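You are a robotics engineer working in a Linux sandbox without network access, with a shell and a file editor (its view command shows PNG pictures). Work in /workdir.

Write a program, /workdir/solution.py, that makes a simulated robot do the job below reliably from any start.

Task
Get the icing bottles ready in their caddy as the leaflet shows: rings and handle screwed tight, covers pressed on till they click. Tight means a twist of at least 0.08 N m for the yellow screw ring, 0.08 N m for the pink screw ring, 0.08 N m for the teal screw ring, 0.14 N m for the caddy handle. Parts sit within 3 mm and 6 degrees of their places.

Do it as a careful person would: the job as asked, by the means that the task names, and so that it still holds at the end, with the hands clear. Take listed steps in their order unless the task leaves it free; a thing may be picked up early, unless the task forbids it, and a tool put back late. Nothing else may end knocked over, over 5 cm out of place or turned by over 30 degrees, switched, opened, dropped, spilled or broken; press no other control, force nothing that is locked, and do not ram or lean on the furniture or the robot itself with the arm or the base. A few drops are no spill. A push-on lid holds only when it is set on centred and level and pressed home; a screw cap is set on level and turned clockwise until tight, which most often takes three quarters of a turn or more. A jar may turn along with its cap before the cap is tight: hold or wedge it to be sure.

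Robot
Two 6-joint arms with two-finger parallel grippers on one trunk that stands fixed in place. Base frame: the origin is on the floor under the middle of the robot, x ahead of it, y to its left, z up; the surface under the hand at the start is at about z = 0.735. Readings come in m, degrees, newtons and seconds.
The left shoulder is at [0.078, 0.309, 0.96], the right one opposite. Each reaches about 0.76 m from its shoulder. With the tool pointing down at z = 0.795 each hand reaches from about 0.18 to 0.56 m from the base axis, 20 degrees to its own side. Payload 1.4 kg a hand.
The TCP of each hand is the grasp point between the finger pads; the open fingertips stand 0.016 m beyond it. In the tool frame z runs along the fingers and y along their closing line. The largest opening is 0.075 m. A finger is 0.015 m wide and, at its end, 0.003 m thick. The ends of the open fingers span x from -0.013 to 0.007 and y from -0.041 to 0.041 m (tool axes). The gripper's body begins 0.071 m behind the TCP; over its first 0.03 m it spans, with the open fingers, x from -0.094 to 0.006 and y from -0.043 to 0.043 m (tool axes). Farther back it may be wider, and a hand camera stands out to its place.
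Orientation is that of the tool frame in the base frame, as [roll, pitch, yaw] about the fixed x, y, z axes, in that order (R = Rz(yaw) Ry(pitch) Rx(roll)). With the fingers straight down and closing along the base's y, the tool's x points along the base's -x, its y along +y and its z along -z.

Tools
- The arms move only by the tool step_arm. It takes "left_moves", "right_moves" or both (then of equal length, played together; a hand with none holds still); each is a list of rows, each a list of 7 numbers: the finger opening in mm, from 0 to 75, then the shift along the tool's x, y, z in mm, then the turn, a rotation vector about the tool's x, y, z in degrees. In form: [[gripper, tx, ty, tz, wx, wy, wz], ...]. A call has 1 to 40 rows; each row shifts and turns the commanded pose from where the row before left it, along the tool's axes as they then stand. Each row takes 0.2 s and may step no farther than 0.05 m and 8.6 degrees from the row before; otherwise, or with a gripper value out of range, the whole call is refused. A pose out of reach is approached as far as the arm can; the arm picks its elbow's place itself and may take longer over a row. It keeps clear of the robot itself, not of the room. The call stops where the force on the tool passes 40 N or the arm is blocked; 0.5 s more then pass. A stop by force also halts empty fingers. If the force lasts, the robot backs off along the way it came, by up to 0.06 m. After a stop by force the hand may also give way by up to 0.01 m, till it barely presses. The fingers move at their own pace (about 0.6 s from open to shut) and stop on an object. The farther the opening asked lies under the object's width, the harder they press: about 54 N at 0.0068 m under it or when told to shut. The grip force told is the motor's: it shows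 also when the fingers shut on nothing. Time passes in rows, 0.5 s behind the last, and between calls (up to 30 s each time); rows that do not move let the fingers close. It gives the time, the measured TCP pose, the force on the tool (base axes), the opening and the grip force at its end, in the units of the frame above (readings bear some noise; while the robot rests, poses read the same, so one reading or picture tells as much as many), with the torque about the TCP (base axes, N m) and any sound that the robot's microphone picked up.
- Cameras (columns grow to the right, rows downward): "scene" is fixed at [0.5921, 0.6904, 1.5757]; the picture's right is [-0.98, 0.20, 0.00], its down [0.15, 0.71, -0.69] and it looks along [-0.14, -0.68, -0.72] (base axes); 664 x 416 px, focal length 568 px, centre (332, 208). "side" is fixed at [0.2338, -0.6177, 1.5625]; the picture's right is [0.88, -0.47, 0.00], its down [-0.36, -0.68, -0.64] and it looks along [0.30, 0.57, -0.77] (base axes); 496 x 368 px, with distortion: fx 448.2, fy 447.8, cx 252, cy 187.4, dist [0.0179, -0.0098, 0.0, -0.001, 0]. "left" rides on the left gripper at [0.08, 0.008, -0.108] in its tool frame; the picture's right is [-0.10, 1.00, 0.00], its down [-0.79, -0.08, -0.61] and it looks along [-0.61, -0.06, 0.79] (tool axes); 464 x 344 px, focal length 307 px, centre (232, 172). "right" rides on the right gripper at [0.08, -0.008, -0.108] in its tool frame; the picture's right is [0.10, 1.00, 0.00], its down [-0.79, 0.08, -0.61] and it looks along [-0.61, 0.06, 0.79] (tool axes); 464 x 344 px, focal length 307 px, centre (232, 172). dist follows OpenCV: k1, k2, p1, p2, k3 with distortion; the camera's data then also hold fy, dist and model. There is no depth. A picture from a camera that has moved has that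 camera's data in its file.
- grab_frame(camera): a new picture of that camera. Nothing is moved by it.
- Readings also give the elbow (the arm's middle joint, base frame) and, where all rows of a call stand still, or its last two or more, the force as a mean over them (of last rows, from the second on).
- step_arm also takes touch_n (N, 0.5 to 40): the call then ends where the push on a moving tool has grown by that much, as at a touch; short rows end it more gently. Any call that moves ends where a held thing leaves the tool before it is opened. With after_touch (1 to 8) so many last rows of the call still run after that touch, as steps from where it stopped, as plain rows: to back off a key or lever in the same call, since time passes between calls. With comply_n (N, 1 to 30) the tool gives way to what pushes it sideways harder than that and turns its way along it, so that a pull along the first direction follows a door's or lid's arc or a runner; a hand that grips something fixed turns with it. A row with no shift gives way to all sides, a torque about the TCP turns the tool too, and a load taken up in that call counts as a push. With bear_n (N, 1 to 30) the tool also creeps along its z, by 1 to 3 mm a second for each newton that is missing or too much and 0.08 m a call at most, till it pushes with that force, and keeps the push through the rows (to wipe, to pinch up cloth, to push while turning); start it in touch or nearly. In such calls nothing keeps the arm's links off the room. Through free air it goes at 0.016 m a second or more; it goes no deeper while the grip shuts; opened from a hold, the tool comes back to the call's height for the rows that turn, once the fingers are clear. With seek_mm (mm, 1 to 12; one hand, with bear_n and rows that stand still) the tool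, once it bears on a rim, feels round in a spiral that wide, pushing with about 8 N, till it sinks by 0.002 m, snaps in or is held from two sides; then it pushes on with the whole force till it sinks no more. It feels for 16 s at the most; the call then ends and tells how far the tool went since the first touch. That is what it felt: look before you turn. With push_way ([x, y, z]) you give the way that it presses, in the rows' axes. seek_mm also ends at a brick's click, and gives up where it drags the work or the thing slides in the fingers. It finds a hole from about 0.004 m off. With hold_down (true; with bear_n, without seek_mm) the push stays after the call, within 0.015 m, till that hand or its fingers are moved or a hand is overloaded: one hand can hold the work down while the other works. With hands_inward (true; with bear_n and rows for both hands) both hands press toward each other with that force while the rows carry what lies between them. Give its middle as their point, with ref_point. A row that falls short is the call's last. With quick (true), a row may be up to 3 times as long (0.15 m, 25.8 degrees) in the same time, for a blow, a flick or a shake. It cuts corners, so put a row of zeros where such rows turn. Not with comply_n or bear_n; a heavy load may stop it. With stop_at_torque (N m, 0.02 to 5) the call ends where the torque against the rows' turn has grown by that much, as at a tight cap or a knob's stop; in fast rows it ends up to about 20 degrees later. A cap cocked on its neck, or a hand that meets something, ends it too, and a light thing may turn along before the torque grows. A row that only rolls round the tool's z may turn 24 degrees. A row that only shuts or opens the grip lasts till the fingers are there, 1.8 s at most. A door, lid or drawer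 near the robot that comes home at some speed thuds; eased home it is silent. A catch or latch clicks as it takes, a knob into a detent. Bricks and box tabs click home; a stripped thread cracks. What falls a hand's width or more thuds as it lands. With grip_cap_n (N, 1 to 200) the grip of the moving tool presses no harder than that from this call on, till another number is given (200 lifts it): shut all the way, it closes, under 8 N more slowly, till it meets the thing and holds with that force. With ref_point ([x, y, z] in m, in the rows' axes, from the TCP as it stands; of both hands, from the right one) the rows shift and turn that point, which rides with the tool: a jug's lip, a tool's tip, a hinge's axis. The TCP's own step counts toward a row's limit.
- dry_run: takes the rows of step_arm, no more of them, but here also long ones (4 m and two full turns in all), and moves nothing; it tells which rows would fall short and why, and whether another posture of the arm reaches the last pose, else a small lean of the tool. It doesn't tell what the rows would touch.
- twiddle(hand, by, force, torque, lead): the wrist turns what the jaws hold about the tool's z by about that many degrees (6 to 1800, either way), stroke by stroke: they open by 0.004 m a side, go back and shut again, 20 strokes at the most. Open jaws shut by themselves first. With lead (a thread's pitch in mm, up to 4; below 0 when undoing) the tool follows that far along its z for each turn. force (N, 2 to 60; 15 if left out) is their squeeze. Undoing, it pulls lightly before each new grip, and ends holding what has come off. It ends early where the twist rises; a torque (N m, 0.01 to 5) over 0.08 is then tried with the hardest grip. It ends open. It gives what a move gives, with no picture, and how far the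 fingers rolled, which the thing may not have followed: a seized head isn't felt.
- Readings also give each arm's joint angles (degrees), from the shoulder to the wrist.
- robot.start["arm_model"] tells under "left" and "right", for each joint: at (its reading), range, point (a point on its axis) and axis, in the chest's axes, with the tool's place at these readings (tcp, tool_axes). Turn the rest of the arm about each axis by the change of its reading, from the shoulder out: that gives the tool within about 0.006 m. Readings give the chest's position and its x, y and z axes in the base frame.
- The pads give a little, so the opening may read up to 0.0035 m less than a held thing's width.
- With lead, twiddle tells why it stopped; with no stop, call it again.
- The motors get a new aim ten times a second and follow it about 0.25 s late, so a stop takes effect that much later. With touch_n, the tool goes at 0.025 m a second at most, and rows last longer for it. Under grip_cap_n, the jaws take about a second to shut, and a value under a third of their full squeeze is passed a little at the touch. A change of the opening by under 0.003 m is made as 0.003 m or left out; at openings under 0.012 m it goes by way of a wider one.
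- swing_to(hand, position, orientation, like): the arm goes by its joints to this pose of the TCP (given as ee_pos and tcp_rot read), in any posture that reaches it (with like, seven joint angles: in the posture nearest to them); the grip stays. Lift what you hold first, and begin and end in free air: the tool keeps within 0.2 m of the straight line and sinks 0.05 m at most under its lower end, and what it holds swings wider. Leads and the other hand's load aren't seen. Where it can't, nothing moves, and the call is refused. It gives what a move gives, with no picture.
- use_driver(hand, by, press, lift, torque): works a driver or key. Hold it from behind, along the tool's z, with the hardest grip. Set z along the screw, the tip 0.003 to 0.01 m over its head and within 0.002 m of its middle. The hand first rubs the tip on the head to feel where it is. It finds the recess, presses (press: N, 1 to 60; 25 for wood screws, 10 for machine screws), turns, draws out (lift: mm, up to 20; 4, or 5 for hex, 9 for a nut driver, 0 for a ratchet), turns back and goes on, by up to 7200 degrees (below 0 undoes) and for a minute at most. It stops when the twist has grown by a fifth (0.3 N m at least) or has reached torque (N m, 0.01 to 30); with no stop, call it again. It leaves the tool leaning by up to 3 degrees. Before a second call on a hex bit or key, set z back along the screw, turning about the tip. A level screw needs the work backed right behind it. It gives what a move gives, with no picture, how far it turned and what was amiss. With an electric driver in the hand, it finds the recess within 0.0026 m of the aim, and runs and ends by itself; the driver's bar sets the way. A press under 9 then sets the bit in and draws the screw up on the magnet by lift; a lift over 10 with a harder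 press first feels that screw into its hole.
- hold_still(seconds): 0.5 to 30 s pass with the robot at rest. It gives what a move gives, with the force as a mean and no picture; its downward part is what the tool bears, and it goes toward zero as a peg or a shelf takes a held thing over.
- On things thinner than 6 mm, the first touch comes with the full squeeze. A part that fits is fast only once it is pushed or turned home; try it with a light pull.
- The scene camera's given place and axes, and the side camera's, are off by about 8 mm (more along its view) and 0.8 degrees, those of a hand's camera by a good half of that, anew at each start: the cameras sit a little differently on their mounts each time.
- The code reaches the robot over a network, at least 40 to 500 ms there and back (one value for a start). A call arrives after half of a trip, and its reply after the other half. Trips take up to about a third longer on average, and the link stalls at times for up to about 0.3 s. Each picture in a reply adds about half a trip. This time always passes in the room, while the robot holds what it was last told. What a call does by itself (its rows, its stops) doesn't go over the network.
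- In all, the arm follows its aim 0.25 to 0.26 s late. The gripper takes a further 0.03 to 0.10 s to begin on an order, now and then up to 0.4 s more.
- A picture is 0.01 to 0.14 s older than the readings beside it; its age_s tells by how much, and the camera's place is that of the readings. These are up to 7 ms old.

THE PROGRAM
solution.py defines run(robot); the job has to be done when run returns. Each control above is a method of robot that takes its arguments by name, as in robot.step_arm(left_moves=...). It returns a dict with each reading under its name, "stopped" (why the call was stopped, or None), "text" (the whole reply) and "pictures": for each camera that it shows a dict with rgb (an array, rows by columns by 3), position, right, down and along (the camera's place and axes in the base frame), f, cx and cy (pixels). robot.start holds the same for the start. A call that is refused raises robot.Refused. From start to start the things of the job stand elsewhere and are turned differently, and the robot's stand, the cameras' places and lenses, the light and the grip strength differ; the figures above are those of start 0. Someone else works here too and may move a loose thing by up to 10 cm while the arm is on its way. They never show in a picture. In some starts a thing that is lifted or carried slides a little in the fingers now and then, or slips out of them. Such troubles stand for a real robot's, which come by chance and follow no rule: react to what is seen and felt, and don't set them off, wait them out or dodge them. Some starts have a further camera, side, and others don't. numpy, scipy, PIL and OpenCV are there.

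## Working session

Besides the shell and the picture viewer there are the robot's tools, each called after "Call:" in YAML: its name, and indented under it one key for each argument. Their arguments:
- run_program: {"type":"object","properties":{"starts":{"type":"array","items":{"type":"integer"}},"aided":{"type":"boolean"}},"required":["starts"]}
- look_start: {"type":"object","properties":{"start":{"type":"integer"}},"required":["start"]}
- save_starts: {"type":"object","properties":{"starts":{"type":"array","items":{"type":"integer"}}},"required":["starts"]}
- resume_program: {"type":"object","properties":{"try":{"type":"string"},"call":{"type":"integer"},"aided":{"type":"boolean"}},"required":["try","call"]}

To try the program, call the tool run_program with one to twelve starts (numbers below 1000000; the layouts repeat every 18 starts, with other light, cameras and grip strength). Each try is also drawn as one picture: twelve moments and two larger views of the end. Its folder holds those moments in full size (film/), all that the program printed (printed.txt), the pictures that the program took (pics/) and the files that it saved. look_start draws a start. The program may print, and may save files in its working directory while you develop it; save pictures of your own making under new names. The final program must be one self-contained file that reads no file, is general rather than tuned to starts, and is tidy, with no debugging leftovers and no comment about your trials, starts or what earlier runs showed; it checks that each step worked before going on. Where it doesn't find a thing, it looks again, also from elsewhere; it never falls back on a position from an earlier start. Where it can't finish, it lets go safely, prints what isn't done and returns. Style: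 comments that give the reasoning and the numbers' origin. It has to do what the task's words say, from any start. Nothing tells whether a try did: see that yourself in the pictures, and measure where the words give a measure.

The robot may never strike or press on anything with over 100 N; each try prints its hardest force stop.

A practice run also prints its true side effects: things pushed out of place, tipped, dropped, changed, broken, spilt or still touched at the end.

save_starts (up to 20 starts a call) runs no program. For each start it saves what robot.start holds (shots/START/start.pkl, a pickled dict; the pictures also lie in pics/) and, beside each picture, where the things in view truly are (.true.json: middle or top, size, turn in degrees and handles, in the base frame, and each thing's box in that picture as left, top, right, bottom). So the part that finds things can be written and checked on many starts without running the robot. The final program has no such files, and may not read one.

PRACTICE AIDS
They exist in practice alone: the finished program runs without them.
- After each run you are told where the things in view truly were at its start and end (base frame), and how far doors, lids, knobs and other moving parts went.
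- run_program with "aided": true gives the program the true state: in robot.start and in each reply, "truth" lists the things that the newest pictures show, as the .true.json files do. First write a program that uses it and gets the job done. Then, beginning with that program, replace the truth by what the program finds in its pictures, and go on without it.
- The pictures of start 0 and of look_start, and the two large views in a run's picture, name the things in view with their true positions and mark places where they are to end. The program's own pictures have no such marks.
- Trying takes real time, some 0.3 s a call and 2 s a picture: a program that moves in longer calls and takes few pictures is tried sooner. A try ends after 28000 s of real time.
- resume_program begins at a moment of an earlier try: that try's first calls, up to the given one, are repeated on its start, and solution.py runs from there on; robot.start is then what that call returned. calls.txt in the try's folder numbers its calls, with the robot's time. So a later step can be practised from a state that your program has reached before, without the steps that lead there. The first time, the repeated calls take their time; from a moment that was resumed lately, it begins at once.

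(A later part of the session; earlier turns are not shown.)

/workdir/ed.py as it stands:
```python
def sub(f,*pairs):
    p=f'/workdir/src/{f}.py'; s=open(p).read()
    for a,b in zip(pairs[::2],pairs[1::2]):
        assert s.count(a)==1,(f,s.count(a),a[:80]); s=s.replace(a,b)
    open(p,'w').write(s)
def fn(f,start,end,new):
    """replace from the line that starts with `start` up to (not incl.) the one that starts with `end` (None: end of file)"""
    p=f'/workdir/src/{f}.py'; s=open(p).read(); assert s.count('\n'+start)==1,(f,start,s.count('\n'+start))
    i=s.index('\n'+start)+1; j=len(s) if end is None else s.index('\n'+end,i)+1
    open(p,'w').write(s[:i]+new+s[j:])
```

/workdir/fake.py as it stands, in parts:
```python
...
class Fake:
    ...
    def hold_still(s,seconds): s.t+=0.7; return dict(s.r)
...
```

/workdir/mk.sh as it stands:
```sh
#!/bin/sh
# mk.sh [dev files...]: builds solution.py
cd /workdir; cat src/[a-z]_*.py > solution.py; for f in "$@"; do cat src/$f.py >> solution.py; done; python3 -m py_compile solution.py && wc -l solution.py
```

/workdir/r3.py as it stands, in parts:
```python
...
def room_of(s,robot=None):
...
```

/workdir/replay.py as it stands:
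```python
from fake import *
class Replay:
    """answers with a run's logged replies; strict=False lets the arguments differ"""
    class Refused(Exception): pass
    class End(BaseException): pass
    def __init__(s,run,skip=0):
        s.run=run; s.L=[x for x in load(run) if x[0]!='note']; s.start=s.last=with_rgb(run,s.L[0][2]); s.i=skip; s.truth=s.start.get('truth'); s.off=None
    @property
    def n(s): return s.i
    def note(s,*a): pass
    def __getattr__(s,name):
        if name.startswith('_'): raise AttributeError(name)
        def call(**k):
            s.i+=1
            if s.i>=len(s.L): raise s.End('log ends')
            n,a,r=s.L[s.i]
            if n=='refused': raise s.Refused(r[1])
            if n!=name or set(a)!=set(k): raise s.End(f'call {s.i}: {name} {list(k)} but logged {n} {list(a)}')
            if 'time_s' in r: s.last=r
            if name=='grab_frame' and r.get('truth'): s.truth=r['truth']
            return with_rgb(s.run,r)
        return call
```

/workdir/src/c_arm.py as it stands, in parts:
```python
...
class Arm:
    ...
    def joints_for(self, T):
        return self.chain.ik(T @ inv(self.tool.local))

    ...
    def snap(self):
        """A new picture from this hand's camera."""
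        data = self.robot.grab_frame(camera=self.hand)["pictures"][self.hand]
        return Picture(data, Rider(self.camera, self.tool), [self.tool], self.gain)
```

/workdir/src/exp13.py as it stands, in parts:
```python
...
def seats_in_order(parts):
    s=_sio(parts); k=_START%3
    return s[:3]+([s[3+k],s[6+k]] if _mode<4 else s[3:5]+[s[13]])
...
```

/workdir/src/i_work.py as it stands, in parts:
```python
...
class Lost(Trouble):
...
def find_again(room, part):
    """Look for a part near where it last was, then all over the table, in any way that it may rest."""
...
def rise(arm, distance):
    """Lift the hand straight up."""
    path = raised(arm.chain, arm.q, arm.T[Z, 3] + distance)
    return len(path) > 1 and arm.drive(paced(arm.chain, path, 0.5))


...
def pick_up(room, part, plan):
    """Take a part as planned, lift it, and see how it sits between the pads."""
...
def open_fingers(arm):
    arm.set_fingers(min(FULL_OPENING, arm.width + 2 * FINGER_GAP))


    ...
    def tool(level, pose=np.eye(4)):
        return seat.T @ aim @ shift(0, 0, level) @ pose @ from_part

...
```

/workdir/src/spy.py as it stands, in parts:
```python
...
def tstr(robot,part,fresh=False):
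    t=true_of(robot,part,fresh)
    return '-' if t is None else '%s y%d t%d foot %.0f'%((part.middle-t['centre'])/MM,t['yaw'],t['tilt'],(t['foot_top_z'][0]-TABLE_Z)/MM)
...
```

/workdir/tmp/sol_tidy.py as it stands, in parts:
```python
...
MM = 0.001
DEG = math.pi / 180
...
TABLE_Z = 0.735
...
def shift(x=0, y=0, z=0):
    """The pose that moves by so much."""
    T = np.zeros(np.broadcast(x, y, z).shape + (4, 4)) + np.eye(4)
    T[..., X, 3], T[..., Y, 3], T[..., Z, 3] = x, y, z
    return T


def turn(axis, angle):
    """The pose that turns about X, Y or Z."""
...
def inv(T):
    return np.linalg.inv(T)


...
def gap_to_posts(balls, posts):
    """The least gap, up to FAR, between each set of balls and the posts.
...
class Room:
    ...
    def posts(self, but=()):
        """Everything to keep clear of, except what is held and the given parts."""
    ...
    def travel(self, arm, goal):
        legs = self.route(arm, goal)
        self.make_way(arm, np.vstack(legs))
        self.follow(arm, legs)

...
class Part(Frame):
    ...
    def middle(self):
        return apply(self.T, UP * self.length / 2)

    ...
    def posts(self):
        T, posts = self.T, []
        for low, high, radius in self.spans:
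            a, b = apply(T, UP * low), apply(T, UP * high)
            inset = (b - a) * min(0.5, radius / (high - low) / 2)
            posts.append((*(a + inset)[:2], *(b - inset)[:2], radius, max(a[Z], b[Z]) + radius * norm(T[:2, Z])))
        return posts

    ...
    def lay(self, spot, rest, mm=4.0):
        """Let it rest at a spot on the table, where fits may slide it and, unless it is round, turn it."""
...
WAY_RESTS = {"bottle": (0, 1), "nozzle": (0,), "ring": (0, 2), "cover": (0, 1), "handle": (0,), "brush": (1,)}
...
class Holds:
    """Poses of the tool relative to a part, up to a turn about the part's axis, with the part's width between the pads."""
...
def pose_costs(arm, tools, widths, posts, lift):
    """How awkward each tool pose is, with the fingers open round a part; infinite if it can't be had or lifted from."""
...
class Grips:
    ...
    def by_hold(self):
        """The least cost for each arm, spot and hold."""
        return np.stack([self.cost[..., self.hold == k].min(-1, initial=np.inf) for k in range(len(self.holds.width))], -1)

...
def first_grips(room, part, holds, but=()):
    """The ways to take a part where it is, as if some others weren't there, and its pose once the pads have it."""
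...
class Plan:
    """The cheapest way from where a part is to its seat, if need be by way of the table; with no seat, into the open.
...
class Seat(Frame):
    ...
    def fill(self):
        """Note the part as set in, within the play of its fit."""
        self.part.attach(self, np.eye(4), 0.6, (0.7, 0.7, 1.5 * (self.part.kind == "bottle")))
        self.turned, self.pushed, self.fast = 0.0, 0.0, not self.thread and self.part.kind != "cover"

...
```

```bash
cd /workdir && cat r5.py fake.py | head -120; grep -n "^PADS\|^DEEP\|SHALLOW,\|^TIP\|BRINK" src/[a-d]_*.py; sed -n 1,60p src/d_room.py
```

```text
from r3 import *
os.chdir('/workdir/tmp'); f=Fake(G,0); f.truth=None; f.r['time_s']=0; f.seen={}
room=room_of(sys.argv[1],f) if len(sys.argv)<4 else undump(glob.glob('/workdir/runs/%s/ck%02d_*'%(sys.argv[2],int(sys.argv[3])))[0],f); f.adopt(room)
def examine(room,pictures,parts,reaches=None):
    pairs=[(p,b) for b in parts for p in pictures]; fit(pairs,room.parts,()); return {p:1 for p in parts}
G['examine']=examine; _fit=G['fit']; G['fit']=lambda pairs,others=(),reaches=():_fit(pairs,others,())
def grip(arm,width,sq): arm.set_fingers(width); return True
G['grip']=grip; f.r.update({h+'_grip_force':0 for h in('left','right')}); G['dump']=lambda *a:0; f.r['heard']='snap'
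_sf=Arm.set_fingers
def set_fingers(arm,opening,**k): _sf(arm,arm.width if arm.load and opening==0 else opening,**k)
Arm.set_fingers=set_fingers
_stroke=G['stroke']
def stroke(arm,seat,angle):
    f.r[arm.hand+'_wrist_torque']=[0,0,0.5*(seat.turned>seat.thread)]; return _stroke(arm,seat,angle)
G['stroke']=stroke; G['Room']=lambda r:room; G['survey']=lambda r:[]; G['_log'][0]=open('/workdir/tmp/say%s.txt'%sys.argv[1],'w')
t=time.time(); G['_run'](f); print(f.t,f.n,time.time()-t)
"""a crude stand-in for the robot, to catch coding errors"""
from dev import *
class Fake:
    class Refused(Exception): pass
    def __init__(s,G,start,room=None):
        s.G=G; s.start=pickle.load(open(f'/workdir/shots/{start}/start.pkl','rb'))
        s.r=dict(s.start); s.r.update(stopped=None,text=''); s.cmd={}; s.t=0; s.n=0; s.ch={'left':G['Chain'](-1),'right':G['Chain'](1)}; s.last=s.r
        for h in s.ch:
            T=G['shift'](*s.r[h+'_ee_pos']); T[:3,:3]=G['Rotation'].from_euler('xyz',s.r[h+'_tcp_rot'],degrees=True).as_matrix(); s.cmd[h]=T
        s.q={h:s.ch[h].ik(T) for h,T in s.cmd.items()}
    def adopt(s,room):
        for a in room.arms: s.cmd[a.hand]=a.command; s.q[a.hand]=a.read; s.upd(a.hand); a.robot=s; s.r[a.hand+'_width']=a.width
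    def note(s,*a): pass
    def upd(s,h):
        G=s.G; t=G['weight_torques'](s.ch[h],s.q[h]); c=s.ch[h].ik(s.cmd[h])-G['BAND_MIDDLE'][0]-G['BAND_MIDDLE'][1]*t; assert np.isfinite(c).all(); B=(G['BAND'][0]+G['BAND'][1]*np.abs(t))*1.08
        s.q[h]=np.clip(s.q[h],c-B,c+B); T=s.ch[h].fk(s.q[h]); s.r[h+'_ee_pos']=T[:3,3]; s.r[h+'_tcp_rot']=G['Rotation'].from_matrix(T[:3,:3]).as_euler('xyz',degrees=True)
    def step_arm(s,**k):
        s.n+=1
        for h in s.cmd:
            for row in k.get(h+'_moves',[]):
                row=np.array(row); assert np.linalg.norm(row[1:4])<=50 and np.linalg.norm(row[4:])<=8.6,row
                s.cmd[h]=s.cmd[h]@s.G['nudge'](np.r_[row[1:4]/1000,np.radians(row[4:])]); s.upd(h); s.r[h+'_width']=row[0]/1000; s.t+=0.2
        s.t+=0.7; s.r['time_s']=s.t; return dict(s.r)
    def swing_to(s,hand,position,orientation,like=None):
        T=s.G['shift'](*position); T[:3,:3]=s.G['Rotation'].from_euler('xyz',orientation,degrees=True).as_matrix(); s.cmd[hand]=T; s.upd(hand); return dict(s.r)
    def hold_still(s,seconds): s.t+=0.7; return dict(s.r)
    def grab_frame(s,camera): return dict(s.start)
if __name__=='__main__':
    G=lib('spy'); import time; globals().update({k:v for k,v in G.items() if not k.startswith('__')})
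    t=time.time(); f=Fake(G,0); room=Room(f)
    for a in room.arms: a.swing(a.read)
    cells=cells_in((0.2, -0.5), (0.79, 0.51), 0.03); fp=[]
    pics=look_over(room,cells,18,finger_pictures=fp); print(f.n,f.t,time.time()-t,len(fp))
    n=sum((in_sight(p,cells,p.hiders)&(norm(cells-p.eye)<0.48)&((p.eye[2]-TABLE_Z)/norm(cells-p.eye)>0.55)).astype(int) for p in pics)
    for r in n.reshape(20,-1)[::-1]: print(''.join(str(min(k,9)) for k in r[::-1]))
    for a in room.arms: look_round(room,a,np.array([0.5,0.03,0.75]))
    print(f.n,f.t,time.time()-t)
    a=room.arms[1]; room.margin=0.0; room.travel(a,a.chain.ik(shift(0.5,0,0.95)@leaning(0.6,0.6))); Gl=shift(0.002,0.001,-0.005)@a.T; pt=np.array([0,0,0.02]); n=f.n
    print(a.line_up(Gl,pt,0.3*MM),f.n-n,a.drop(Gl,pt),(apply(Gl,pt)-apply(a.T,pt))/MM)
src/c_arm.py:7:DEEP, SHALLOW, TIP, EDGE, BRINK = (-4, 0, 2), (0.5, 0, 9), (2, 0, 13), (3, 0, 15), (4.2, 0, 18.6)
src/c_arm.py:8:PADS = np.multiply(SHALLOW, MM)
# ---------------------------------------------------------------- keeping clear of things

# Gaps over this make no difference to any choice, so they aren't worked out.
FAR = 0.05
# The robot itself halts an arm 40 to 65 mm short of the other, as measured between these balls.
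ARM_GAP = 0.075


def gap_to_posts(balls, posts):
    """The least gap, up to FAR, between each set of balls and the posts.

    A post is a prism on the table over a line with a margin round it: (x0, y0, x1, y1, margin, z of its top).
    """
    x, y, z, radius = balls.reshape(-1, 4).T
    gap = np.full(len(x), FAR)
    for x0, y0, x1, y1, margin, top in posts:
        ex, ey = x1 - x0, y1 - y0
        span = margin + radius + FAR
        near = np.nonzero((z - radius < top + FAR) & (np.abs(x - x0 - ex / 2) < span + abs(ex) / 2)
                          & (np.abs(y - y0 - ey / 2) < span + abs(ey) / 2))[0]
        dx, dy, above = x[near] - x0, y[near] - y0, z[near] - top
        t = np.clip((dx * ex + dy * ey) / (ex * ex + ey * ey + 1e-12), 0, 1)
        beside = np.hypot(dx - t * ex, dy - t * ey) - margin
        distance = np.where((beside > 0) & (above > 0), np.hypot(beside, above), np.maximum(beside, above))
        gap[near] = np.minimum(gap[near], distance - radius[near])
    return gap.reshape(balls.shape[:-1]).min(-1)


def height(balls):
    """How high each set of balls is over the table."""
    return (balls[..., Z] - balls[..., 3]).min(-1) - TABLE_Z


def gap_between(balls, fixed):
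    """The least gap between each set of balls and the fixed ones."""
    gap = np.full(balls.shape[:-2], np.inf)
    for ball in fixed:
        gap = np.minimum(gap, (norm(balls[..., :3] - ball[:3]) - balls[..., 3]).min(-1) - ball[3])
    return gap


def bulk_of(arm, q=None, as_read=False):
    """Balls that cover an arm with its fingers and its load, as it stands or in given postures.

    With as_read they are where the robot itself takes the arm to be, which is what counts between the two arms.
    """
    q, chain = arm.q if q is None else q, arm.plain if as_read else arm.chain
    held = [carried(arm.in_hand, arm.load.balls)] if arm.load else []
    hand = np.vstack([finger_balls(max(arm.width, arm.opening))] + held)
    return np.concatenate([arm_balls(chain, q), carried(chain.fk(q), hand)], -2)


def between(a, b):
    """Postures from one to another, 2 degrees apart at most."""
    return np.linspace(a, b, math.ceil(np.abs(b - a).max() / (2 * DEG)) + 2)


def raised(chain, q, level):
    """The postures that lift the tool straight up to a level, drawn in toward the shoulder where reach runs out."""
    T, path = chain.fk(q), [q]
```

```bash
cd /workdir && cat r3.py dev.py | head -90; sed -n 60,214p src/d_room.py; ls data | head -30; ls shots | tr '\n' ' '
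```

```text
from r2 import *
import time
def room_of(s,robot=None):
    fs=sorted(glob.glob(f'/workdir/runs/*_start{s}/ck00_*'))
    if fs: room=undump(fs[-1],robot)
    else:
        room,pics=undump(f'/workdir/runs/011_start{s}/survey.pkl',robot); room.doubts=[]; map_table(room,pics); room.margin=0.025
    room.parts=[Part(p.kind,p.colour).lay(p.parent.local,p.rest) for p in room.parts]
    for a,b in zip(room.arms,room.arms[::-1]): a.partner=b; a.by_tips=False; a.goal=None; a.bad_goals=[]; a.balks=0; a.sure=True
    room.moved=[]
    return room
def virtual(room):
    out=[]
    for seat in seats_in_order(room.parts):
        p=seat.part; s=p.kind[:2]+':'; t=time.time()
        try:
            for k in range(4):
                P=Plan(room,p,seat); a=P.arm; lean=lambda T:np.arccos(-T[2,2])/DEG
                if k==0: s+='%.1f '%P.cost
                s+='%s%.0f'%(a.hand[0],lean(P.tool))+('w%.0f'%(P.width/MM) if p.kind in('handle',) or P.width>0.03 and p.kind=='cover' else ''); a.load=p; a.by_tips=P.shaky; s+="!"*bool(P.shaky); a.width=P.width; p.attach(Frame(shift(*PADS),Frame(P.tool)),inv(P.tool@shift(*PADS))@p.T)
                P=Plan(room,p,seat); a.load=None; s+='>%.0f'%lean(P.tool)
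                if P.rest is None: break
                s+='s%d '%P.rest; p.lay(P.then@inv(RESTS[p.kind][P.rest][0]),P.rest)
        except Trouble as e: s+='FAIL'
        for a in room.arms: a.load=None
        p.attach(seat,np.eye(4)); out.append(s+(' (%.0fs)'%(time.time()-t) if time.time()-t>15 else ''))
    return out
if __name__=='__main__':
  for s in sys.argv[1:]:
    print(s,' | '.join(virtual(room_of(s))[3:]),flush=True)
import pickle,sys,json,glob,os
os.environ.setdefault('OMP_NUM_THREADS','1')
import numpy as np, cv2
from PIL import Image
from mont import mont
np.set_printoptions(precision=3,suppress=True,linewidth=170)
def lib(*names):
    g={'__name__':'sol'}
    for f in sorted(glob.glob('/workdir/src/[a-z]_*.py'))+['/workdir/src/%s.py'%n for n in names]: exec(compile(open(f).read(),f,'exec'),g)
    return g
def load(run):
    out=[]
    with open(f'/workdir/runs/{run}/log.pkl','rb') as f:
        try:
            while True: out.append(pickle.load(f))
        except (EOFError,pickle.UnpicklingError): pass
    files={}
    for p in sorted(glob.glob(f'/workdir/runs/{run}/pics/*.png'),key=lambda p:int(os.path.basename(p).split('_')[0])): files.setdefault(p.split('_')[-1][:-4],[]).append(p)
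    for x in out:
        if x[0] not in('note','refused'):
            for c,d in x[2].get('pictures',{}).items():
                if files.get(c): d['file']=files[c].pop(0)
    return out
def with_rgb(run,r):
    r=dict(r); r['pictures']={c:dict(d,rgb=np.array(Image.open(d['file']).convert('RGB'))) for c,d in r.get('pictures',{}).items()}
    return r
def runs(n): return sorted((os.path.basename(p) for p in glob.glob('/workdir/runs/%03d_*'%n)),key=lambda s:int(s.split('start')[1]))
def overlay(G,pic,bodies,others=(),box=None,out=640,flip=True,gamma=1.0,focus=None,pad=24):
    pts=[];foc=[]; box=tuple(box) if isinstance(box,np.ndarray) else box
    for b in bodies:
        P,N,K=G['outline'](pic,b,others)
        if len(P):
            pts.append(pic.project(G['apply'](b.T,P))[0])
            if focus is None or b in focus: foc.append(pts[-1])
    pts=np.vstack(pts) if pts else np.zeros((0,2))
    if box=='auto' and foc:
        foc=np.vstack(foc); lo,hi=foc.min(0),foc.max(0); m=(lo+hi)/2; w=max(hi-lo)+pad; box=(m[0]-w/2,m[1]-w/2,w,w)
    if box is None or box=='auto': box=(0,0,*pic.size)
    s=out/box[2]
    M=np.array([[s,0,-box[0]*s],[0,s,-box[1]*s]])
    im=cv2.warpAffine(np.ascontiguousarray((255*(pic.rgb/255.)**gamma).astype('uint8')),M,(out,int(box[3]*s)),flags=cv2.INTER_CUBIC)
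    for p in pts:
        q=(p-box[:2])*s
        if np.abs(q).max()<5000: cv2.circle(im,(int(q[0]*16),int(q[1]*16)),12,(255,0,0),-1,cv2.LINE_AA,4)
    return np.ascontiguousarray(im[::-1,::-1]) if flip else im
    T, path = chain.fk(q), [q]
    need = min(chain.joint_room(q), 3 * DEG) - DEG
    inward = unit((chain.base - T)[:3, 3] * (1, 1, 0)) * np.arange(0, 0.03, 0.001)[:, None]
    count = math.ceil((level - T[Z, 3]) / 0.01)
    for rise in [(level - T[Z, 3]) / max(count, 1)] * count:
        options = shift(inward[:, X], inward[:, Y], rise) @ T
        postures = chain.ik(options)
        good = np.nonzero(chain.joint_room(postures) >= need)[0]
        if not len(good):
            break
        T = options[good[0]]
        path.append(postures[good[0]])


# The robot's own stand: the slab that carries the arms, the post behind its middle, and the two shoulders.
STAND = [(0.07, -0.36, 0.07, 0.36, 0.1, 0.89), (0, -0.05, 0, 0.05, 0.1, 2.0), (0.07, 0.3, 0.07, 0.3, 0.055, 1.02),
         (0.07, -0.3, 0.07, -0.3, 0.055, 1.02)]
# Until the table has been looked over: anything up to 0.145 m tall may stand on it, the leaflets begin 0.7 m ahead,
# and there are taller things off to the right.
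UNSEEN = [(0.5, -1, 0.5, 1, 0.4, 0.88), (0.95, -1, 0.95, 1, 0.25, 1.1), (0.2, -0.68, 0.6, -0.68, 0.2, 0.94)]


class Room:
    """The arms and what stands round them.

    parts begins with the caddy; moved lists those that were put aside. fixtures and doubts are posts for other things
    and for where a lost part may stand. free_table maps the distance to the nearest cell that isn't bare table. margin
    is the gap kept on the way from place to place: wide at first, while the arms may be off by a few centimetres.
    """

    def __init__(self, robot):
        self.arms = [Arm(robot, "left", -1), Arm(robot, "right", 1)]
        for arm, partner in zip(self.arms, self.arms[::-1]):
            arm.partner = partner
        self.parts, self.fixtures, self.free_table, self.margin = [], None, None, 45 * MM
        self.doubts, self.moved = [], []

    @property
    def bodies(self):
        return self.parts + [arm.tool for arm in self.arms]

    @property
    def arm_gap(self):
        """The gap to keep between the arms. It is widened each time that the robot finds it too small."""
        return ARM_GAP + 10 * MM * min(4, sum(arm.balks for arm in self.arms))

    def posts(self, but=()):
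        """Everything to keep clear of, except what is held and the given parts."""
        if self.fixtures is None:
            return STAND + UNSEEN
        but = list(but) + [arm.load for arm in self.arms]
        # The heights of things well beyond the parts aren't known, so the arms keep out of there.
        places = np.array([part.middle for part in self.parts])
        far, right = max(0.7, places[:, X].max() + 0.035) + 0.25, min(-0.5, places[:, Y].min() - 0.14) - 0.2
        walls = [(far, -1, far, 1, 0.25, 1.1), (0.2, right, 0.6, right, 0.2, 0.94)]
        parts = [post for part in self.parts if part not in but for post in part.posts]
        return STAND + walls + self.fixtures + self.doubts + parts

    def clearance(self, arm, q):
        balls = bulk_of(arm, q)
        return np.minimum(gap_to_posts(balls, self.posts()), height(balls))

    def home(self, arm):
        """A posture out of the other arm's way, high over the table's corner."""
        return arm.plain.ik(shift(0.27, -0.42 * arm.side, 1.02) @ leaning(-0.5 * arm.side, 0))

    def ways(self, arm, goal):
        """Ways up, across and down to a posture, shortest first: those that cross level, and those that slope or bend."""
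        ends = np.array([arm.q, goal])
        heights = arm.chain.fk(ends)[:, Z, 3]
        up, down = (raised(arm.chain, q, heights.min() + 0.4) for q in ends)

        def legs(i, j, bend):
            a, b = up[:i + 1], down[:j + 1]
            via = (1 - bend) * (a[-1] + b[-1]) / 2 + bend * self.home(arm)
            return a, np.vstack([between(a[-1], via), between(via, b[-1])[1:]]), b[::-1]

        rises = np.ceil((heights.min() - heights) / 0.01 + np.arange(0, 40, 2)[:, None]).clip(0).astype(int)
        others = sorted(product(range(0, len(up), 4), range(0, len(down), 4), (0, 0.35, 0.7)),
                        key=lambda way: np.dot(way, (1, 1, 40)))
        return (legs(i, j, 0) for i, j in rises), (legs(*way) for way in others)

    def route(self, arm, goal, shy=False):
        """The legs of the shortest clear way to a posture. With shy, it also keeps off the other arm as that stands.

        Posts have no overhangs, so the way up from a clear pose is clear.
        """
        if np.isnan(goal).any():
            raise Trouble(f"the {arm.hand} arm doesn't reach there")
        routes, arm.goal = [(-1, None)], goal
        least = min(self.arm_gap - 8 * MM, self.apart(arm, arm.q) - MM)
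        for ways in self.ways(arm, goal):
            for legs in ways:
                gap = self.clearance(arm, legs[1]).min()
                if gap > routes[-1][0] and (not shy or self.apart(arm, np.vstack(legs)) > least):
                    routes.append((gap, [leg for leg in legs if len(leg) > 1]))
                    if gap >= self.margin:
                        return routes[-1][1]
            if routes[-1][0] > 0.6 * self.margin:
                break
        if routes[-1][0] < 0.3 * self.margin:
            raise Trouble(f"no clear way for the {arm.hand} arm")
        return next(legs for gap, legs in routes if gap >= routes[-1][0] - 2 * MM)

    def route_past(self, arm, goal):
        """The legs of a way to a posture that keeps clear of the other arm, or None."""
        if np.abs(goal - arm.q).max() < 2 * DEG:
            return []
        try:
            return self.route(arm, goal, shy=True)
        except Trouble:
            return None

    def apart(self, arm, postures):
        """The least gap to the other arm in these postures."""
        return gap_between(bulk_of(arm, postures, as_read=True), bulk_of(arm.partner, as_read=True)).min()

    def make_way(self, arm, postures):
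        """Send the other arm home if it is in the way of these postures."""
        if self.apart(arm, postures) < self.arm_gap:
            other, home = arm.partner, self.home(arm.partner)
            self.follow(other, self.route_past(other, home) or self.route(other, home))

    def travel(self, arm, goal):
        legs = self.route(arm, goal)
        self.make_way(arm, np.vstack(legs))
        self.follow(arm, legs)

    def follow(self, arm, legs):
        """Go along a route. What was learnt about the arm's errors where it stood doesn't hold elsewhere."""
        arm.more_lag[:], arm.tool.local = 0, np.eye(4)
        for leg in legs:
            if not arm.drive(paced(arm.chain, leg, 0.6 if arm.load else 1)):
                reason, come = arm.stopped, leg[:np.abs(leg - arm.q).max(1).argmin() + 1]
                if reason == CROWDED and len(come) > 1:
                    # Left so near, it would bar nearly every move of the other arm.
                    arm.drive(paced(arm.chain, come[::-1], 0.6))
                raise Trouble(f"the {arm.hand} arm was stopped on its way: {reason}")
        if stretch(arm.chain, arm.q) > 1.25:
            arm.settle()

    def views(self, arm, target, row, distances):
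        """Clear postures in which a point shows at a row of the hand's picture, with the camera's place in each."""
        heading, zenith, distance = grid(np.arange(0, 360, 10) * DEG, np.arange(-10, 86, 6) * DEG, distances)
        ray = arm.camera.local[:3, :3] @ unit([0, (row - 172) / 307, 1])
        T = leaning(heading, zenith - math.atan2(-ray[X], ray[Z]))
        eyes = target - apply(T, ray) * distance[:, None]
        T[:, :3, 3] = eyes - apply(T, arm.camera.local[:3, 3])
        q = arm.chain.ik(T)
        good = arm.chain.joint_room(q) > 5 * DEG
        good[good] = self.clearance(arm, q[good]) > self.margin
        return q[good], eyes[good]


016_start0
016_start1
016_start10
016_start11
016_start12
016_start3
016_start4
016_start5
016_start6
016_start7
016_start8
016_start9
0 1 10 11 12 13 14 15 16 17 2 200 201 202 203 204 205 206 207 208 209 210 211 212 213 214 215 216 217 218 219 220 221 222 223 224 225 226 227 228 229 230 231 232 233 234 235 236 237 238 239 3 4 5 6 7 8 9 
```

```bash
cd /workdir && cat r2.py; ls -d runs/*_start14 runs/*_start104 runs/*_start302 runs/*_start500 runs/*start554 runs/*start572 2>/dev/null; cat > w9.py <<'E'
from r3 import *
room=room_of(sys.argv[1])
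seats=seats_in_order(room.parts)
for s in seats[:5]: s.fill()
seat=seats[5]; p=seat.part
print('caddy',room.parts[0].middle, [np.round(f,2) for f in room.fixtures][:3], len(room.fixtures))
for xy in [(0.713,0.14),(0.68,0.14),(0.64,0.14)]:
  for yaw in (-15,30,75,165):
    p.lay(shift(*xy,TABLE_Z)@turn(Z,yaw*DEG)@shift(-0.017),1)
    t=time.time(); H=Holds(p); g,sq=first_grips(room,p,H); c=g.by_hold()[:,0]; out='first %.1f'%c.min()
    for rests in ((0,),(0,1)):
        WAY_RESTS['nozzle']=rests
        try: P=Plan(room,p,seat); out+=' | %.1f lean %.0f shaky %s'%(P.cost,np.arccos(-P.tool[2,2])/DEG,P.shaky)
        except Trouble: out+=' | FAIL'
    print(xy,yaw,out,'%.0fs'%(time.time()-t),flush=True)
E
timeout 280 python3 w9.py 302
```

```text
from replay import *
G=lib("spy",*os.environ.get("EXP","").split(),"go"); globals().update({k:v for k,v in G.items() if not k.startswith('__') and k not in('load','runs')})
NAMES={'bottle caddy':'caddy','piping nozzle':'nozzle','nozzle cover':'cover','caddy handle':'handle','nozzle brush':'brush'}
def tname(t): return NAMES.get(t['name'],t['name'].replace(' icing','').replace(' screw',''))
def topview(room,s=2):
    im=cv2.resize(np.dstack([(room.free_table>0)*120+np.minimum(room.free_table*1500,100)]*3).astype('uint8'),None,fx=s,fy=s,interpolation=cv2.INTER_NEAREST)
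    px=lambda x,y:(int((y-WORK_AREA[0,1])/CELL*s),int((x-WORK_AREA[0,0])/CELL*s))
    for posts,c in((room.fixtures,(255,0,0)),([p for q in room.parts for p in q.posts],(0,0,255))):
        for p in posts: cv2.line(im,px(*p[:2]),px(*p[2:4]),c,max(1,int(2*p[4]/CELL*s)))
    return np.ascontiguousarray(im[::-1,::-1])
if __name__=='__main__':
  ims=[]
  for run in runs(11):
    if not os.path.exists(f'runs/{run}/survey.pkl'): continue
    room,pics=undump(f'runs/{run}/survey.pkl'); tr=load(run)[0][2]['truth']
    print(run[9:],' '.join('%s%.1f'%(p.kind[0],min([norm(p.middle[:2]-t['centre'][:2])/MM for t in tr if tname(t)==p.name] or [-1])) for p in room.parts))
    map_table(room,pics); ims.append(topview(room))
  mont(ims[:6],2,'tmp/p.png')
runs/006_start14
runs/018_start14
runs/019_start104
runs/022_start302
runs/023_start500
runs/025_start554
runs/026_start572
caddy [0.5 0.1 0.8] [array([ 0.5, -0.4,  0.6, -0.4,  0.0,  0.8]), array([ 0.5, -0.3,  0.5, -0.3,  0.0,  0.8]), array([ 0.6, -0.6,  0.5, -0.5,  0.1,  0.8])] 6
(0.713, 0.14) -15 first 4.2 | FAIL | 11.9 lean 46 shaky False 11s
(0.713, 0.14) 30 first 5.6 | FAIL | 13.5 lean 42 shaky False 11s
(0.713, 0.14) 75 first 12.2 | 32.6 lean 53 shaky True | 27.0 lean 53 shaky True 11s
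(0.713, 0.14) 165 first 3.6 | 25.5 lean 55 shaky True | 11.2 lean 47 shaky False 10s
(0.68, 0.14) -15 first 3.6 | FAIL | 11.3 lean 39 shaky False 10s
(0.68, 0.14) 30 first 6.9 | FAIL | 14.8 lean 44 shaky False 10s
(0.68, 0.14) 75 first 10.8 | FAIL | 24.6 lean 41 shaky True 10s
(0.68, 0.14) 165 first 6.5 | FAIL | 14.5 lean 43 shaky False 9s
(0.64, 0.14) -15 first 2.6 | FAIL | 9.1 lean 29 shaky False 9s
(0.64, 0.14) 30 first 6.3 | FAIL | 13.6 lean 24 shaky False 10s
(0.64, 0.14) 75 first 2.9 | FAIL | 10.1 lean 20 shaky False 10s
(0.64, 0.14) 165 first 2.1 | FAIL | 8.7 lean 31 shaky False 10s
```

```bash
cd /workdir && python3 - <<'E'
import ed
ed.sub('h_plan', '''# The rests in which a part may be put down on its way, to be taken anew.
WAY_RESTS = {"bottle": (0, 1), "nozzle": (0,), "ring"''', '''# The rests in which a part may be put down on its way, to be taken anew. One that has fallen over far out can often be
# taken only in a grip that won't stand it up, so it has to be laid down nearer first.
WAY_RESTS = {"bottle": (0, 1), "nozzle": (0, 1), "ring"''')
E
cat > src/exp14.py <<'E'
_START=int(_os.getcwd().split('start')[-1]) if 'start' in _os.getcwd() else 1
_rng=np.random.default_rng(_START)
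_sio=seats_in_order
def seats_in_order(parts):
    s=_sio(parts)
    return [s[0],s[3]]
_persist=persist
def persist(room,seats,seat):
    if seat.part.kind=='nozzle':
        n=seat.part
        try:
            plan=Plan(room,n,seat); pick_up(room,n,plan); arm=plan.arm; best=None
            for k in range(6000):
                a=(_rng.random()*2-1)*1.0; r=0.52+0.08*_rng.random()*(k<3000)
                p=np.array([0.078+r*np.cos(a),-0.309*arm.side+r*np.sin(a),TABLE_Z+0.035])
                if p[0]>0.67 or abs(p[1])>0.36 or gap_to_posts(np.array([[p[0],p[1],TABLE_Z,0.0]]),room.posts())<0.045: continue
                T=shift(*p)@turn(Z,_rng.random()*2*np.pi)@turn(Y,(50+40*_rng.random())*DEG)@turn(Z,_rng.random()*2*np.pi)@inv(arm.in_hand)
                if pose_costs(arm,T[None],np.array([0.018]),room.posts(),0.02)[0]<12: best=T; break
            room.travel(arm,arm.joints_for(best)); open_fingers(arm); arm.load=None; arm.robot.hold_still(seconds=1); rise(arm,0.1); arm.snap()
            n.lay(shift(*n.middle[:2],TABLE_Z),0)
            say('  DISPLACED',n.middle/MM,tstr(arm.robot,n,True))
            find_again(room,n)
        except Trouble as e: say('  EXP T.',e)
    _persist(room,seats,seat)
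E
cat src/go.py; ./mk.sh spy exp14 go; grep -n "side" src/c_arm.py | head
```

```text
def say_step(room,seats,seat):
    robot=room.arms[0].robot; i=seats.index(seat); room.seats=seats
    if i==0: say('survey errors',*[tstr_all(robot,p) for p in room.parts])
    dump(room,'ck%02d_%d.pkl'%(i,robot.n)); say('== step',i,seat.part.name,'t %.0f'%robot.last['time_s'],'call',robot.n)
def tstr_all(robot,part):
    T=[t for t in robot.seen.values() if tname(t)==part.name]
    return '%.0f'%(min(norm((part.middle-t['centre'])[:2]) for t in T)/MM) if T else '-'
_run=run
def run(robot):
    try: _run(Spy(robot))
    except Exception as e: say(_tb.format_exc()); print(repr(e))
2693 solution.py
4:# The point between the pads (mm, tool axes) that is put on a part's axis: well inside the pads for a bottle, and
28:def camera_mount(side):
30:    along = unit([-0.6093, 0.0595 * side, 0.7907])
32:    T = shift(0.08, -0.008 * side, -0.108)
139:    def __init__(self, robot, hand, side):
140:        self.robot, self.hand, self.side = robot, hand, side
141:        self.chain, self.plain = TrueChain(side), Chain(side)
143:        self.camera, self.gain = Frame(camera_mount(side), mm=(3, 3, 6), deg=0.4), np.ones(3)
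228:        # Left at the edge of its band a joint slips on by fits, so the command ends well inside it.
```

Call:
run_program:
  starts: [582,583,584,585,586,587]
  aided: true

```text
start 582: the program ran to its end; ended at 526 s after 244 calls; force stops 0; side effects: none; picture: runs/033_start582/film.png
truly, at the start (base frame, m): bottle caddy middle [0.49, 0.135, 0.756], turned -90.0 degrees; yellow icing bottle middle [0.362, 0.307, 0.786], turned -86.0 degrees; piping nozzle middle [0.36, 0.251, 0.752], turned -171.0 degrees; pink icing bottle middle [0.296, 0.105, 0.786], turned -14.0 degrees; piping nozzle middle [0.628, -0.226, 0.752], turned 75.0 degrees; teal icing bottle middle [0.532, 0.324, 0.786], turned -83.0 degrees; piping nozzle middle [0.558, -0.249, 0.752], turned 122.0 degrees; nozzle brush middle [0.391, 0.395, 0.796], turned -90.0 degrees; yellow screw ring middle [0.355, 0.101, 0.743], turned -179.0 degrees; nozzle cover middle [0.624, 0.092, 0.746], turned 123.0 degrees; pink screw ring middle [0.535, -0.132, 0.743], turned -170.0 degrees; nozzle cover middle [0.477, -0.085, 0.746], turned -174.0 degrees; teal screw ring middle [0.304, -0.114, 0.743], turned -180.0 degrees; nozzle cover middle [0.356, -0.147, 0.746], turned 33.0 degrees; caddy handle middle [0.662, 0.201, 0.747], turned -59.0 degrees; white guide ring middle [0.385, -0.32, 0.743], turned -90.0 degrees
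truly, at the end (base frame, m): bottle caddy middle [0.49, 0.135, 0.756], turned -90.0 degrees; yellow icing bottle middle [0.362, 0.307, 0.786], turned -86.0 degrees; piping nozzle middle [0.36, 0.251, 0.752], turned -171.0 degrees; pink icing bottle middle [0.542, 0.135, 0.794], turned 180.0 degrees; piping nozzle middle [0.558, -0.069, 0.743], turned 116.0 degrees; teal icing bottle middle [0.532, 0.324, 0.786], turned -83.0 degrees; piping nozzle middle [0.558, -0.249, 0.752], turned 122.0 degrees; nozzle brush middle [0.391, 0.395, 0.796], turned -90.0 degrees; yellow screw ring middle [0.355, 0.101, 0.743], turned -179.0 degrees; nozzle cover middle [0.624, 0.092, 0.746], turned 123.0 degrees; pink screw ring middle [0.535, -0.132, 0.743], turned -170.0 degrees; nozzle cover middle [0.477, -0.085, 0.746], turned -174.0 degrees; teal screw ring middle [0.304, -0.114, 0.743], turned -180.0 degrees; nozzle cover middle [0.356, -0.147, 0.746], turned 33.0 degrees; caddy handle middle [0.662, 0.201, 0.747], turned -59.0 degrees; white guide ring middle [0.385, -0.32, 0.743], turned -90.0 degrees
Trying again, as no way was found to move the nozzle.
Trying again, as no way was found to move the nozzle.
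Trying again, as no way was found to move the nozzle.
Trying again, as no way was found to move the nozzle.
Trying again, as no way was found to move the nozzle.
Trying again, as no way was found to move the nozzle.
Trying again, as no way was found to move the nozzle.
Trying again, as no way was found to move the nozzle.
Trying again, as no way was found to move the nozzle.
Not done: nozzle; no way was found to move the nozzle.

start 583: the program ran to its end; ended at 1619 s after 754 calls; force stops 0; side effects: none; picture: runs/033_start583/film.png
truly, at the start (base frame, m): bottle caddy middle [0.44, -0.065, 0.756], turned -90.0 degrees; yellow icing bottle middle [0.566, 0.187, 0.786], turned 122.0 degrees; piping nozzle middle [0.629, -0.317, 0.752], turned 24.0 degrees; pink icing bottle middle [0.249, 0.113, 0.786], turned 38.0 degrees; piping nozzle middle [0.249, -0.358, 0.752], turned 115.0 degrees; teal icing bottle middle [0.448, 0.12, 0.786], turned 10.0 degrees; piping nozzle middle [0.48, -0.207, 0.752], turned -119.0 degrees; nozzle brush middle [0.341, 0.195, 0.796], turned -90.0 degrees; yellow screw ring middle [0.606, -0.041, 0.743], turned 67.0 degrees; nozzle cover middle [0.623, -0.14, 0.746], turned -5.0 degrees; pink screw ring middle [0.283, -0.157, 0.743], turned -71.0 degrees; nozzle cover middle [0.525, -0.271, 0.746], turned 85.0 degrees; teal screw ring middle [0.403, -0.301, 0.743], turned -116.0 degrees; nozzle cover middle [0.289, -0.235, 0.746], turned -154.0 degrees; caddy handle middle [0.35, 0.113, 0.747], turned -47.0 degrees; black spacer middle [0.45, -0.5, 0.743], turned -90.0 degrees
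truly, at the end (base frame, m): bottle caddy middle [0.44, -0.065, 0.756], turned -90.0 degrees; yellow icing bottle middle [0.566, 0.187, 0.786], turned 122.0 degrees; piping nozzle middle [0.629, -0.317, 0.752], turned 24.0 degrees; pink icing bottle middle [0.492, -0.065, 0.794], turned 0.0 degrees; piping nozzle middle [0.249, -0.358, 0.752], turned 115.0 degrees; teal icing bottle middle [0.448, 0.12, 0.786], turned 10.0 degrees; piping nozzle middle [0.265, -0.049, 0.743], turned -22.0 degrees; nozzle brush middle [0.341, 0.195, 0.796], turned -90.0 degrees; yellow screw ring middle [0.606, -0.041, 0.743], turned 67.0 degrees; nozzle cover middle [0.623, -0.14, 0.746], turned -5.0 degrees; pink screw ring middle [0.283, -0.157, 0.743], turned -71.0 degrees; nozzle cover middle [0.525, -0.271, 0.746], turned 85.0 degrees; teal screw ring middle [0.403, -0.301, 0.743], turned -116.0 degrees; nozzle cover middle [0.289, -0.235, 0.746], turned -154.0 degrees; caddy handle middle [0.35, 0.113, 0.747], turned -47.0 degrees; white guide ring middle [0.335, -0.52, 0.743], turned -90.0 degrees
Trying again, as the nozzle is not where it was.
Trying again, as the nozzle is not where it was.
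Trying again, as the nozzle is not where it was.
Trying again, as the nozzle is not where it was.
Trying again, as the nozzle is not where it was.
Trying again, as the nozzle is not where it was.
Trying again, as the nozzle is not where it was.
Trying again, as the nozzle is not where it was.
Trying again, as the nozzle is not where it was.
Not done: nozzle; the nozzle is not where it was.

start 584: the program ran to its end; ended at 474 s after 228 calls; force stops 0; side effects: none; picture: runs/033_start584/film.png
truly, at the start (base frame, m): bottle caddy middle [0.52, 0.086, 0.756], turned -91.0 degrees; yellow icing bottle middle [0.536, 0.276, 0.786], turned -72.0 degrees; piping nozzle middle [0.412, 0.253, 0.752], turned -171.0 degrees; pink icing bottle middle [0.326, 0.216, 0.786], turned 110.0 degrees; piping nozzle middle [0.387, -0.124, 0.752], turned 176.0 degrees; teal icing bottle middle [0.661, 0.338, 0.786], turned 47.0 degrees; piping nozzle middle [0.318, -0.296, 0.752], turned 8.0 degrees; nozzle brush middle [0.391, 0.345, 0.796], turned -90.0 degrees; yellow screw ring middle [0.604, -0.122, 0.743], turned -177.0 degrees; nozzle cover middle [0.406, -0.194, 0.746], turned -141.0 degrees; pink screw ring middle [0.655, 0.167, 0.743], turned -148.0 degrees; nozzle cover middle [0.426, -0.073, 0.746], turned 173.0 degrees; teal screw ring middle [0.371, -0.069, 0.743], turned -70.0 degrees; nozzle cover middle [0.573, -0.184, 0.746], turned -65.0 degrees; caddy handle middle [0.342, 0.104, 0.747], turned 32.0 degrees; white guide ring middle [0.385, -0.37, 0.743], turned -90.0 degrees
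truly, at the end (base frame, m): bottle caddy middle [0.52, 0.086, 0.756], turned -91.0 degrees; yellow icing bottle middle [0.536, 0.276, 0.786], turned -72.0 degrees; piping nozzle middle [0.412, 0.253, 0.752], turned -171.0 degrees; pink icing bottle middle [0.573, 0.085, 0.794], turned 179.0 degrees; piping nozzle middle [0.387, -0.124, 0.752], turned 176.0 degrees; teal icing bottle middle [0.661, 0.338, 0.786], turned 47.0 degrees; piping nozzle middle [0.573, 0.085, 0.854], turned 54.0 degrees; nozzle brush middle [0.391, 0.345, 0.796], turned -90.0 degrees; yellow screw ring middle [0.604, -0.122, 0.743], turned -177.0 degrees; nozzle cover middle [0.406, -0.194, 0.746], turned -141.0 degrees; pink screw ring middle [0.655, 0.167, 0.743], turned -148.0 degrees; nozzle cover middle [0.426, -0.073, 0.746], turned 173.0 degrees; teal screw ring middle [0.371, -0.069, 0.743], turned -70.0 degrees; nozzle cover middle [0.573, -0.184, 0.746], turned -65.0 degrees; caddy handle middle [0.342, 0.104, 0.747], turned 32.0 degrees; white guide ring middle [0.385, -0.37, 0.743], turned -90.0 degrees
Done: every part is in its place, screwed tight or clicked on.

start 585: the program ran to its end; ended at 519 s after 249 calls; force stops 0; side effects: none; picture: runs/033_start585/film.png
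truly, at the start (base frame, m): bottle caddy middle [0.49, 0.085, 0.756], turned -90.0 degrees; yellow icing bottle middle [0.57, 0.348, 0.786], turned -50.0 degrees; piping nozzle middle [0.302, 0.098, 0.752], turned 153.0 degrees; pink icing bottle middle [0.467, 0.25, 0.786], turned -145.0 degrees; piping nozzle middle [0.684, -0.067, 0.752], turned 57.0 degrees; teal icing bottle middle [0.679, 0.029, 0.786], turned 4.0 degrees; piping nozzle middle [0.45, -0.197, 0.752], turned -49.0 degrees; nozzle brush middle [0.391, 0.345, 0.796], turned -90.0 degrees; yellow screw ring middle [0.592, -0.253, 0.743], turned 144.0 degrees; nozzle cover middle [0.559, -0.082, 0.746], turned 173.0 degrees; pink screw ring middle [0.352, 0.154, 0.743], turned 22.0 degrees; nozzle cover middle [0.483, -0.057, 0.746], turned -138.0 degrees; teal screw ring middle [0.354, 0.033, 0.743], turned 78.0 degrees; nozzle cover middle [0.335, -0.138, 0.746], turned -15.0 degrees; caddy handle middle [0.675, 0.262, 0.747], turned 82.0 degrees; white guide ring middle [0.385, -0.37, 0.743], turned -90.0 degrees
truly, at the end (base frame, m): bottle caddy middle [0.49, 0.085, 0.756], turned -90.0 degrees; yellow icing bottle middle [0.57, 0.348, 0.786], turned -50.0 degrees; piping nozzle middle [0.57, 0.193, 0.743], turned 34.0 degrees; pink icing bottle middle [0.543, 0.085, 0.794], turned -180.0 degrees; piping nozzle middle [0.684, -0.067, 0.752], turned 57.0 degrees; teal icing bottle middle [0.679, 0.029, 0.786], turned 4.0 degrees; piping nozzle middle [0.45, -0.197, 0.752], turned -49.0 degrees; nozzle brush middle [0.391, 0.345, 0.796], turned -90.0 degrees; yellow screw ring middle [0.592, -0.253, 0.743], turned 144.0 degrees; nozzle cover middle [0.559, -0.082, 0.746], turned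 173.0 degrees; pink screw ring middle [0.352, 0.154, 0.743], turned 22.0 degrees; nozzle cover middle [0.483, -0.057, 0.746], turned -138.0 degrees; teal screw ring middle [0.354, 0.033, 0.743], turned 78.0 degrees; nozzle cover middle [0.335, -0.138, 0.746], turned -15.0 degrees; caddy handle middle [0.675, 0.262, 0.747], turned 82.0 degrees; white guide ring middle [0.385, -0.37, 0.743], turned -90.0 degrees
Trying again, as no way was found to move the nozzle.
Trying again, as no way was found to move the nozzle.
Trying again, as no way was found to move the nozzle.
Trying again, as no way was found to move the nozzle.
Trying again, as no way was found to move the nozzle.
Trying again, as no way was found to move the nozzle.
Trying again, as no way was found to move the nozzle.
Trying again, as no way was found to move the nozzle.
Trying again, as no way was found to move the nozzle.
Not done: nozzle; no way was found to move the nozzle.

start 586: the program ran to its end; ended at 630 s after 279 calls; force stops 0; side effects: none; picture: runs/033_start586/film.png
truly, at the start (base frame, m): bottle caddy middle [0.51, 0.048, 0.756], turned -88.0 degrees; yellow icing bottle middle [0.622, 0.25, 0.786], turned -45.0 degrees; piping nozzle middle [0.554, 0.203, 0.752], turned 67.0 degrees; pink icing bottle middle [0.414, 0.226, 0.786], turned -96.0 degrees; piping nozzle middle [0.436, -0.232, 0.752], turned 71.0 degrees; teal icing bottle middle [0.298, 0.228, 0.786], turned 175.0 degrees; piping nozzle middle [0.495, -0.197, 0.752], turned 117.0 degrees; nozzle brush middle [0.391, 0.295, 0.796], turned -90.0 degrees; yellow screw ring middle [0.588, -0.171, 0.743], turned 158.0 degrees; nozzle cover middle [0.439, -0.154, 0.746], turned -60.0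 degrees; pink screw ring middle [0.646, -0.023, 0.743], turned 114.0 degrees; nozzle cover middle [0.535, -0.086, 0.746], turned 4.0 degrees; teal screw ring middle [0.319, 0.144, 0.743], turned 45.0 degrees; nozzle cover middle [0.558, -0.325, 0.746], turned 18.0 degrees; caddy handle middle [0.329, 0.023, 0.747], turned 80.0 degrees; white guide ring middle [0.385, -0.42, 0.743], turned -90.0 degrees
truly, at the end (base frame, m): bottle caddy middle [0.51, 0.048, 0.756], turned -88.0 degrees; yellow icing bottle middle [0.622, 0.25, 0.786], turned -45.0 degrees; piping nozzle middle [0.563, 0.049, 0.854], turned 28.0 degrees; pink icing bottle middle [0.563, 0.049, 0.794], turned 92.0 degrees; piping nozzle middle [0.436, -0.232, 0.752], turned 71.0 degrees; teal icing bottle middle [0.298, 0.228, 0.786], turned 175.0 degrees; piping nozzle middle [0.495, -0.197, 0.752], turned 117.0 degrees; nozzle brush middle [0.391, 0.295, 0.796], turned -90.0 degrees; yellow screw ring middle [0.588, -0.171, 0.743], turned 158.0 degrees; nozzle cover middle [0.439, -0.154, 0.746], turned -60.0 degrees; pink screw ring middle [0.646, -0.023, 0.743], turned 114.0 degrees; nozzle cover middle [0.535, -0.086, 0.746], turned 4.0 degrees; teal screw ring middle [0.319, 0.144, 0.743], turned 45.0 degrees; nozzle cover middle [0.558, -0.325, 0.746], turned 18.0 degrees; caddy handle middle [0.329, 0.023, 0.747], turned 80.0 degrees; white guide ring middle [0.385, -0.42, 0.743], turned -90.0 degrees
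Trying again, as the nozzle is not where it was.
Done: every part is in its place, screwed tight or clicked on.

start 587: the program ran to its end; ended at 606 s after 250 calls; force stops 0; side effects: none; picture: runs/033_start587/film.png
truly, at the start (base frame, m): bottle caddy middle [0.483, 0.034, 0.756], turned -92.0 degrees; yellow icing bottle middle [0.631, 0.198, 0.786], turned -123.0 degrees; piping nozzle middle [0.475, -0.341, 0.752], turned 69.0 degrees; pink icing bottle middle [0.324, 0.15, 0.786], turned 23.0 degrees; piping nozzle middle [0.526, -0.104, 0.752], turned -19.0 degrees; teal icing bottle middle [0.309, 0.236, 0.786], turned -5.0 degrees; piping nozzle middle [0.593, -0.184, 0.752], turned -126.0 degrees; nozzle brush middle [0.391, 0.295, 0.796], turned -90.0 degrees; yellow screw ring middle [0.629, 0.088, 0.743], turned -144.0 degrees; nozzle cover middle [0.541, -0.183, 0.746], turned 154.0 degrees; pink screw ring middle [0.445, -0.222, 0.743], turned -106.0 degrees; nozzle cover middle [0.347, -0.112, 0.746], turned -36.0 degrees; teal screw ring middle [0.629, -0.097, 0.743], turned -1.0 degrees; nozzle cover middle [0.356, -0.229, 0.746], turned 26.0 degrees; caddy handle middle [0.504, 0.278, 0.747], turned -105.0 degrees; white guide ring middle [0.385, -0.42, 0.743], turned -90.0 degrees
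truly, at the end (base frame, m): bottle caddy middle [0.483, 0.034, 0.756], turned -92.0 degrees; yellow icing bottle middle [0.631, 0.198, 0.786], turned -123.0 degrees; piping nozzle middle [0.475, -0.341, 0.752], turned 69.0 degrees; pink icing bottle middle [0.535, 0.032, 0.794], turned 88.0 degrees; piping nozzle middle [0.619, -0.342, 0.743], turned 31.0 degrees; teal icing bottle middle [0.309, 0.236, 0.786], turned -5.0 degrees; piping nozzle middle [0.593, -0.184, 0.752], turned -126.0 degrees; nozzle brush middle [0.391, 0.295, 0.796], turned -90.0 degrees; yellow screw ring middle [0.629, 0.088, 0.743], turned -144.0 degrees; nozzle cover middle [0.541, -0.183, 0.746], turned 154.0 degrees; pink screw ring middle [0.445, -0.222, 0.743], turned -106.0 degrees; nozzle cover middle [0.347, -0.112, 0.746], turned -36.0 degrees; teal screw ring middle [0.629, -0.097, 0.743], turned -1.0 degrees; nozzle cover middle [0.356, -0.229, 0.746], turned 26.0 degrees; caddy handle middle [0.504, 0.278, 0.747], turned -105.0 degrees; white guide ring middle [0.385, -0.42, 0.743], turned -90.0 degrees
Trying again, as no way was found to move the nozzle.
Trying again, as no way was found to move the nozzle.
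Trying again, as no way was found to move the nozzle.
Trying again, as no way was found to move the nozzle.
Trying again, as no way was found to move the nozzle.
Trying again, as no way was found to move the nozzle.
Trying again, as no way was found to move the nozzle.
Trying again, as no way was found to move the nozzle.
Trying again, as no way was found to move the nozzle.
Not done: nozzle; no way was found to move the nozzle.
```

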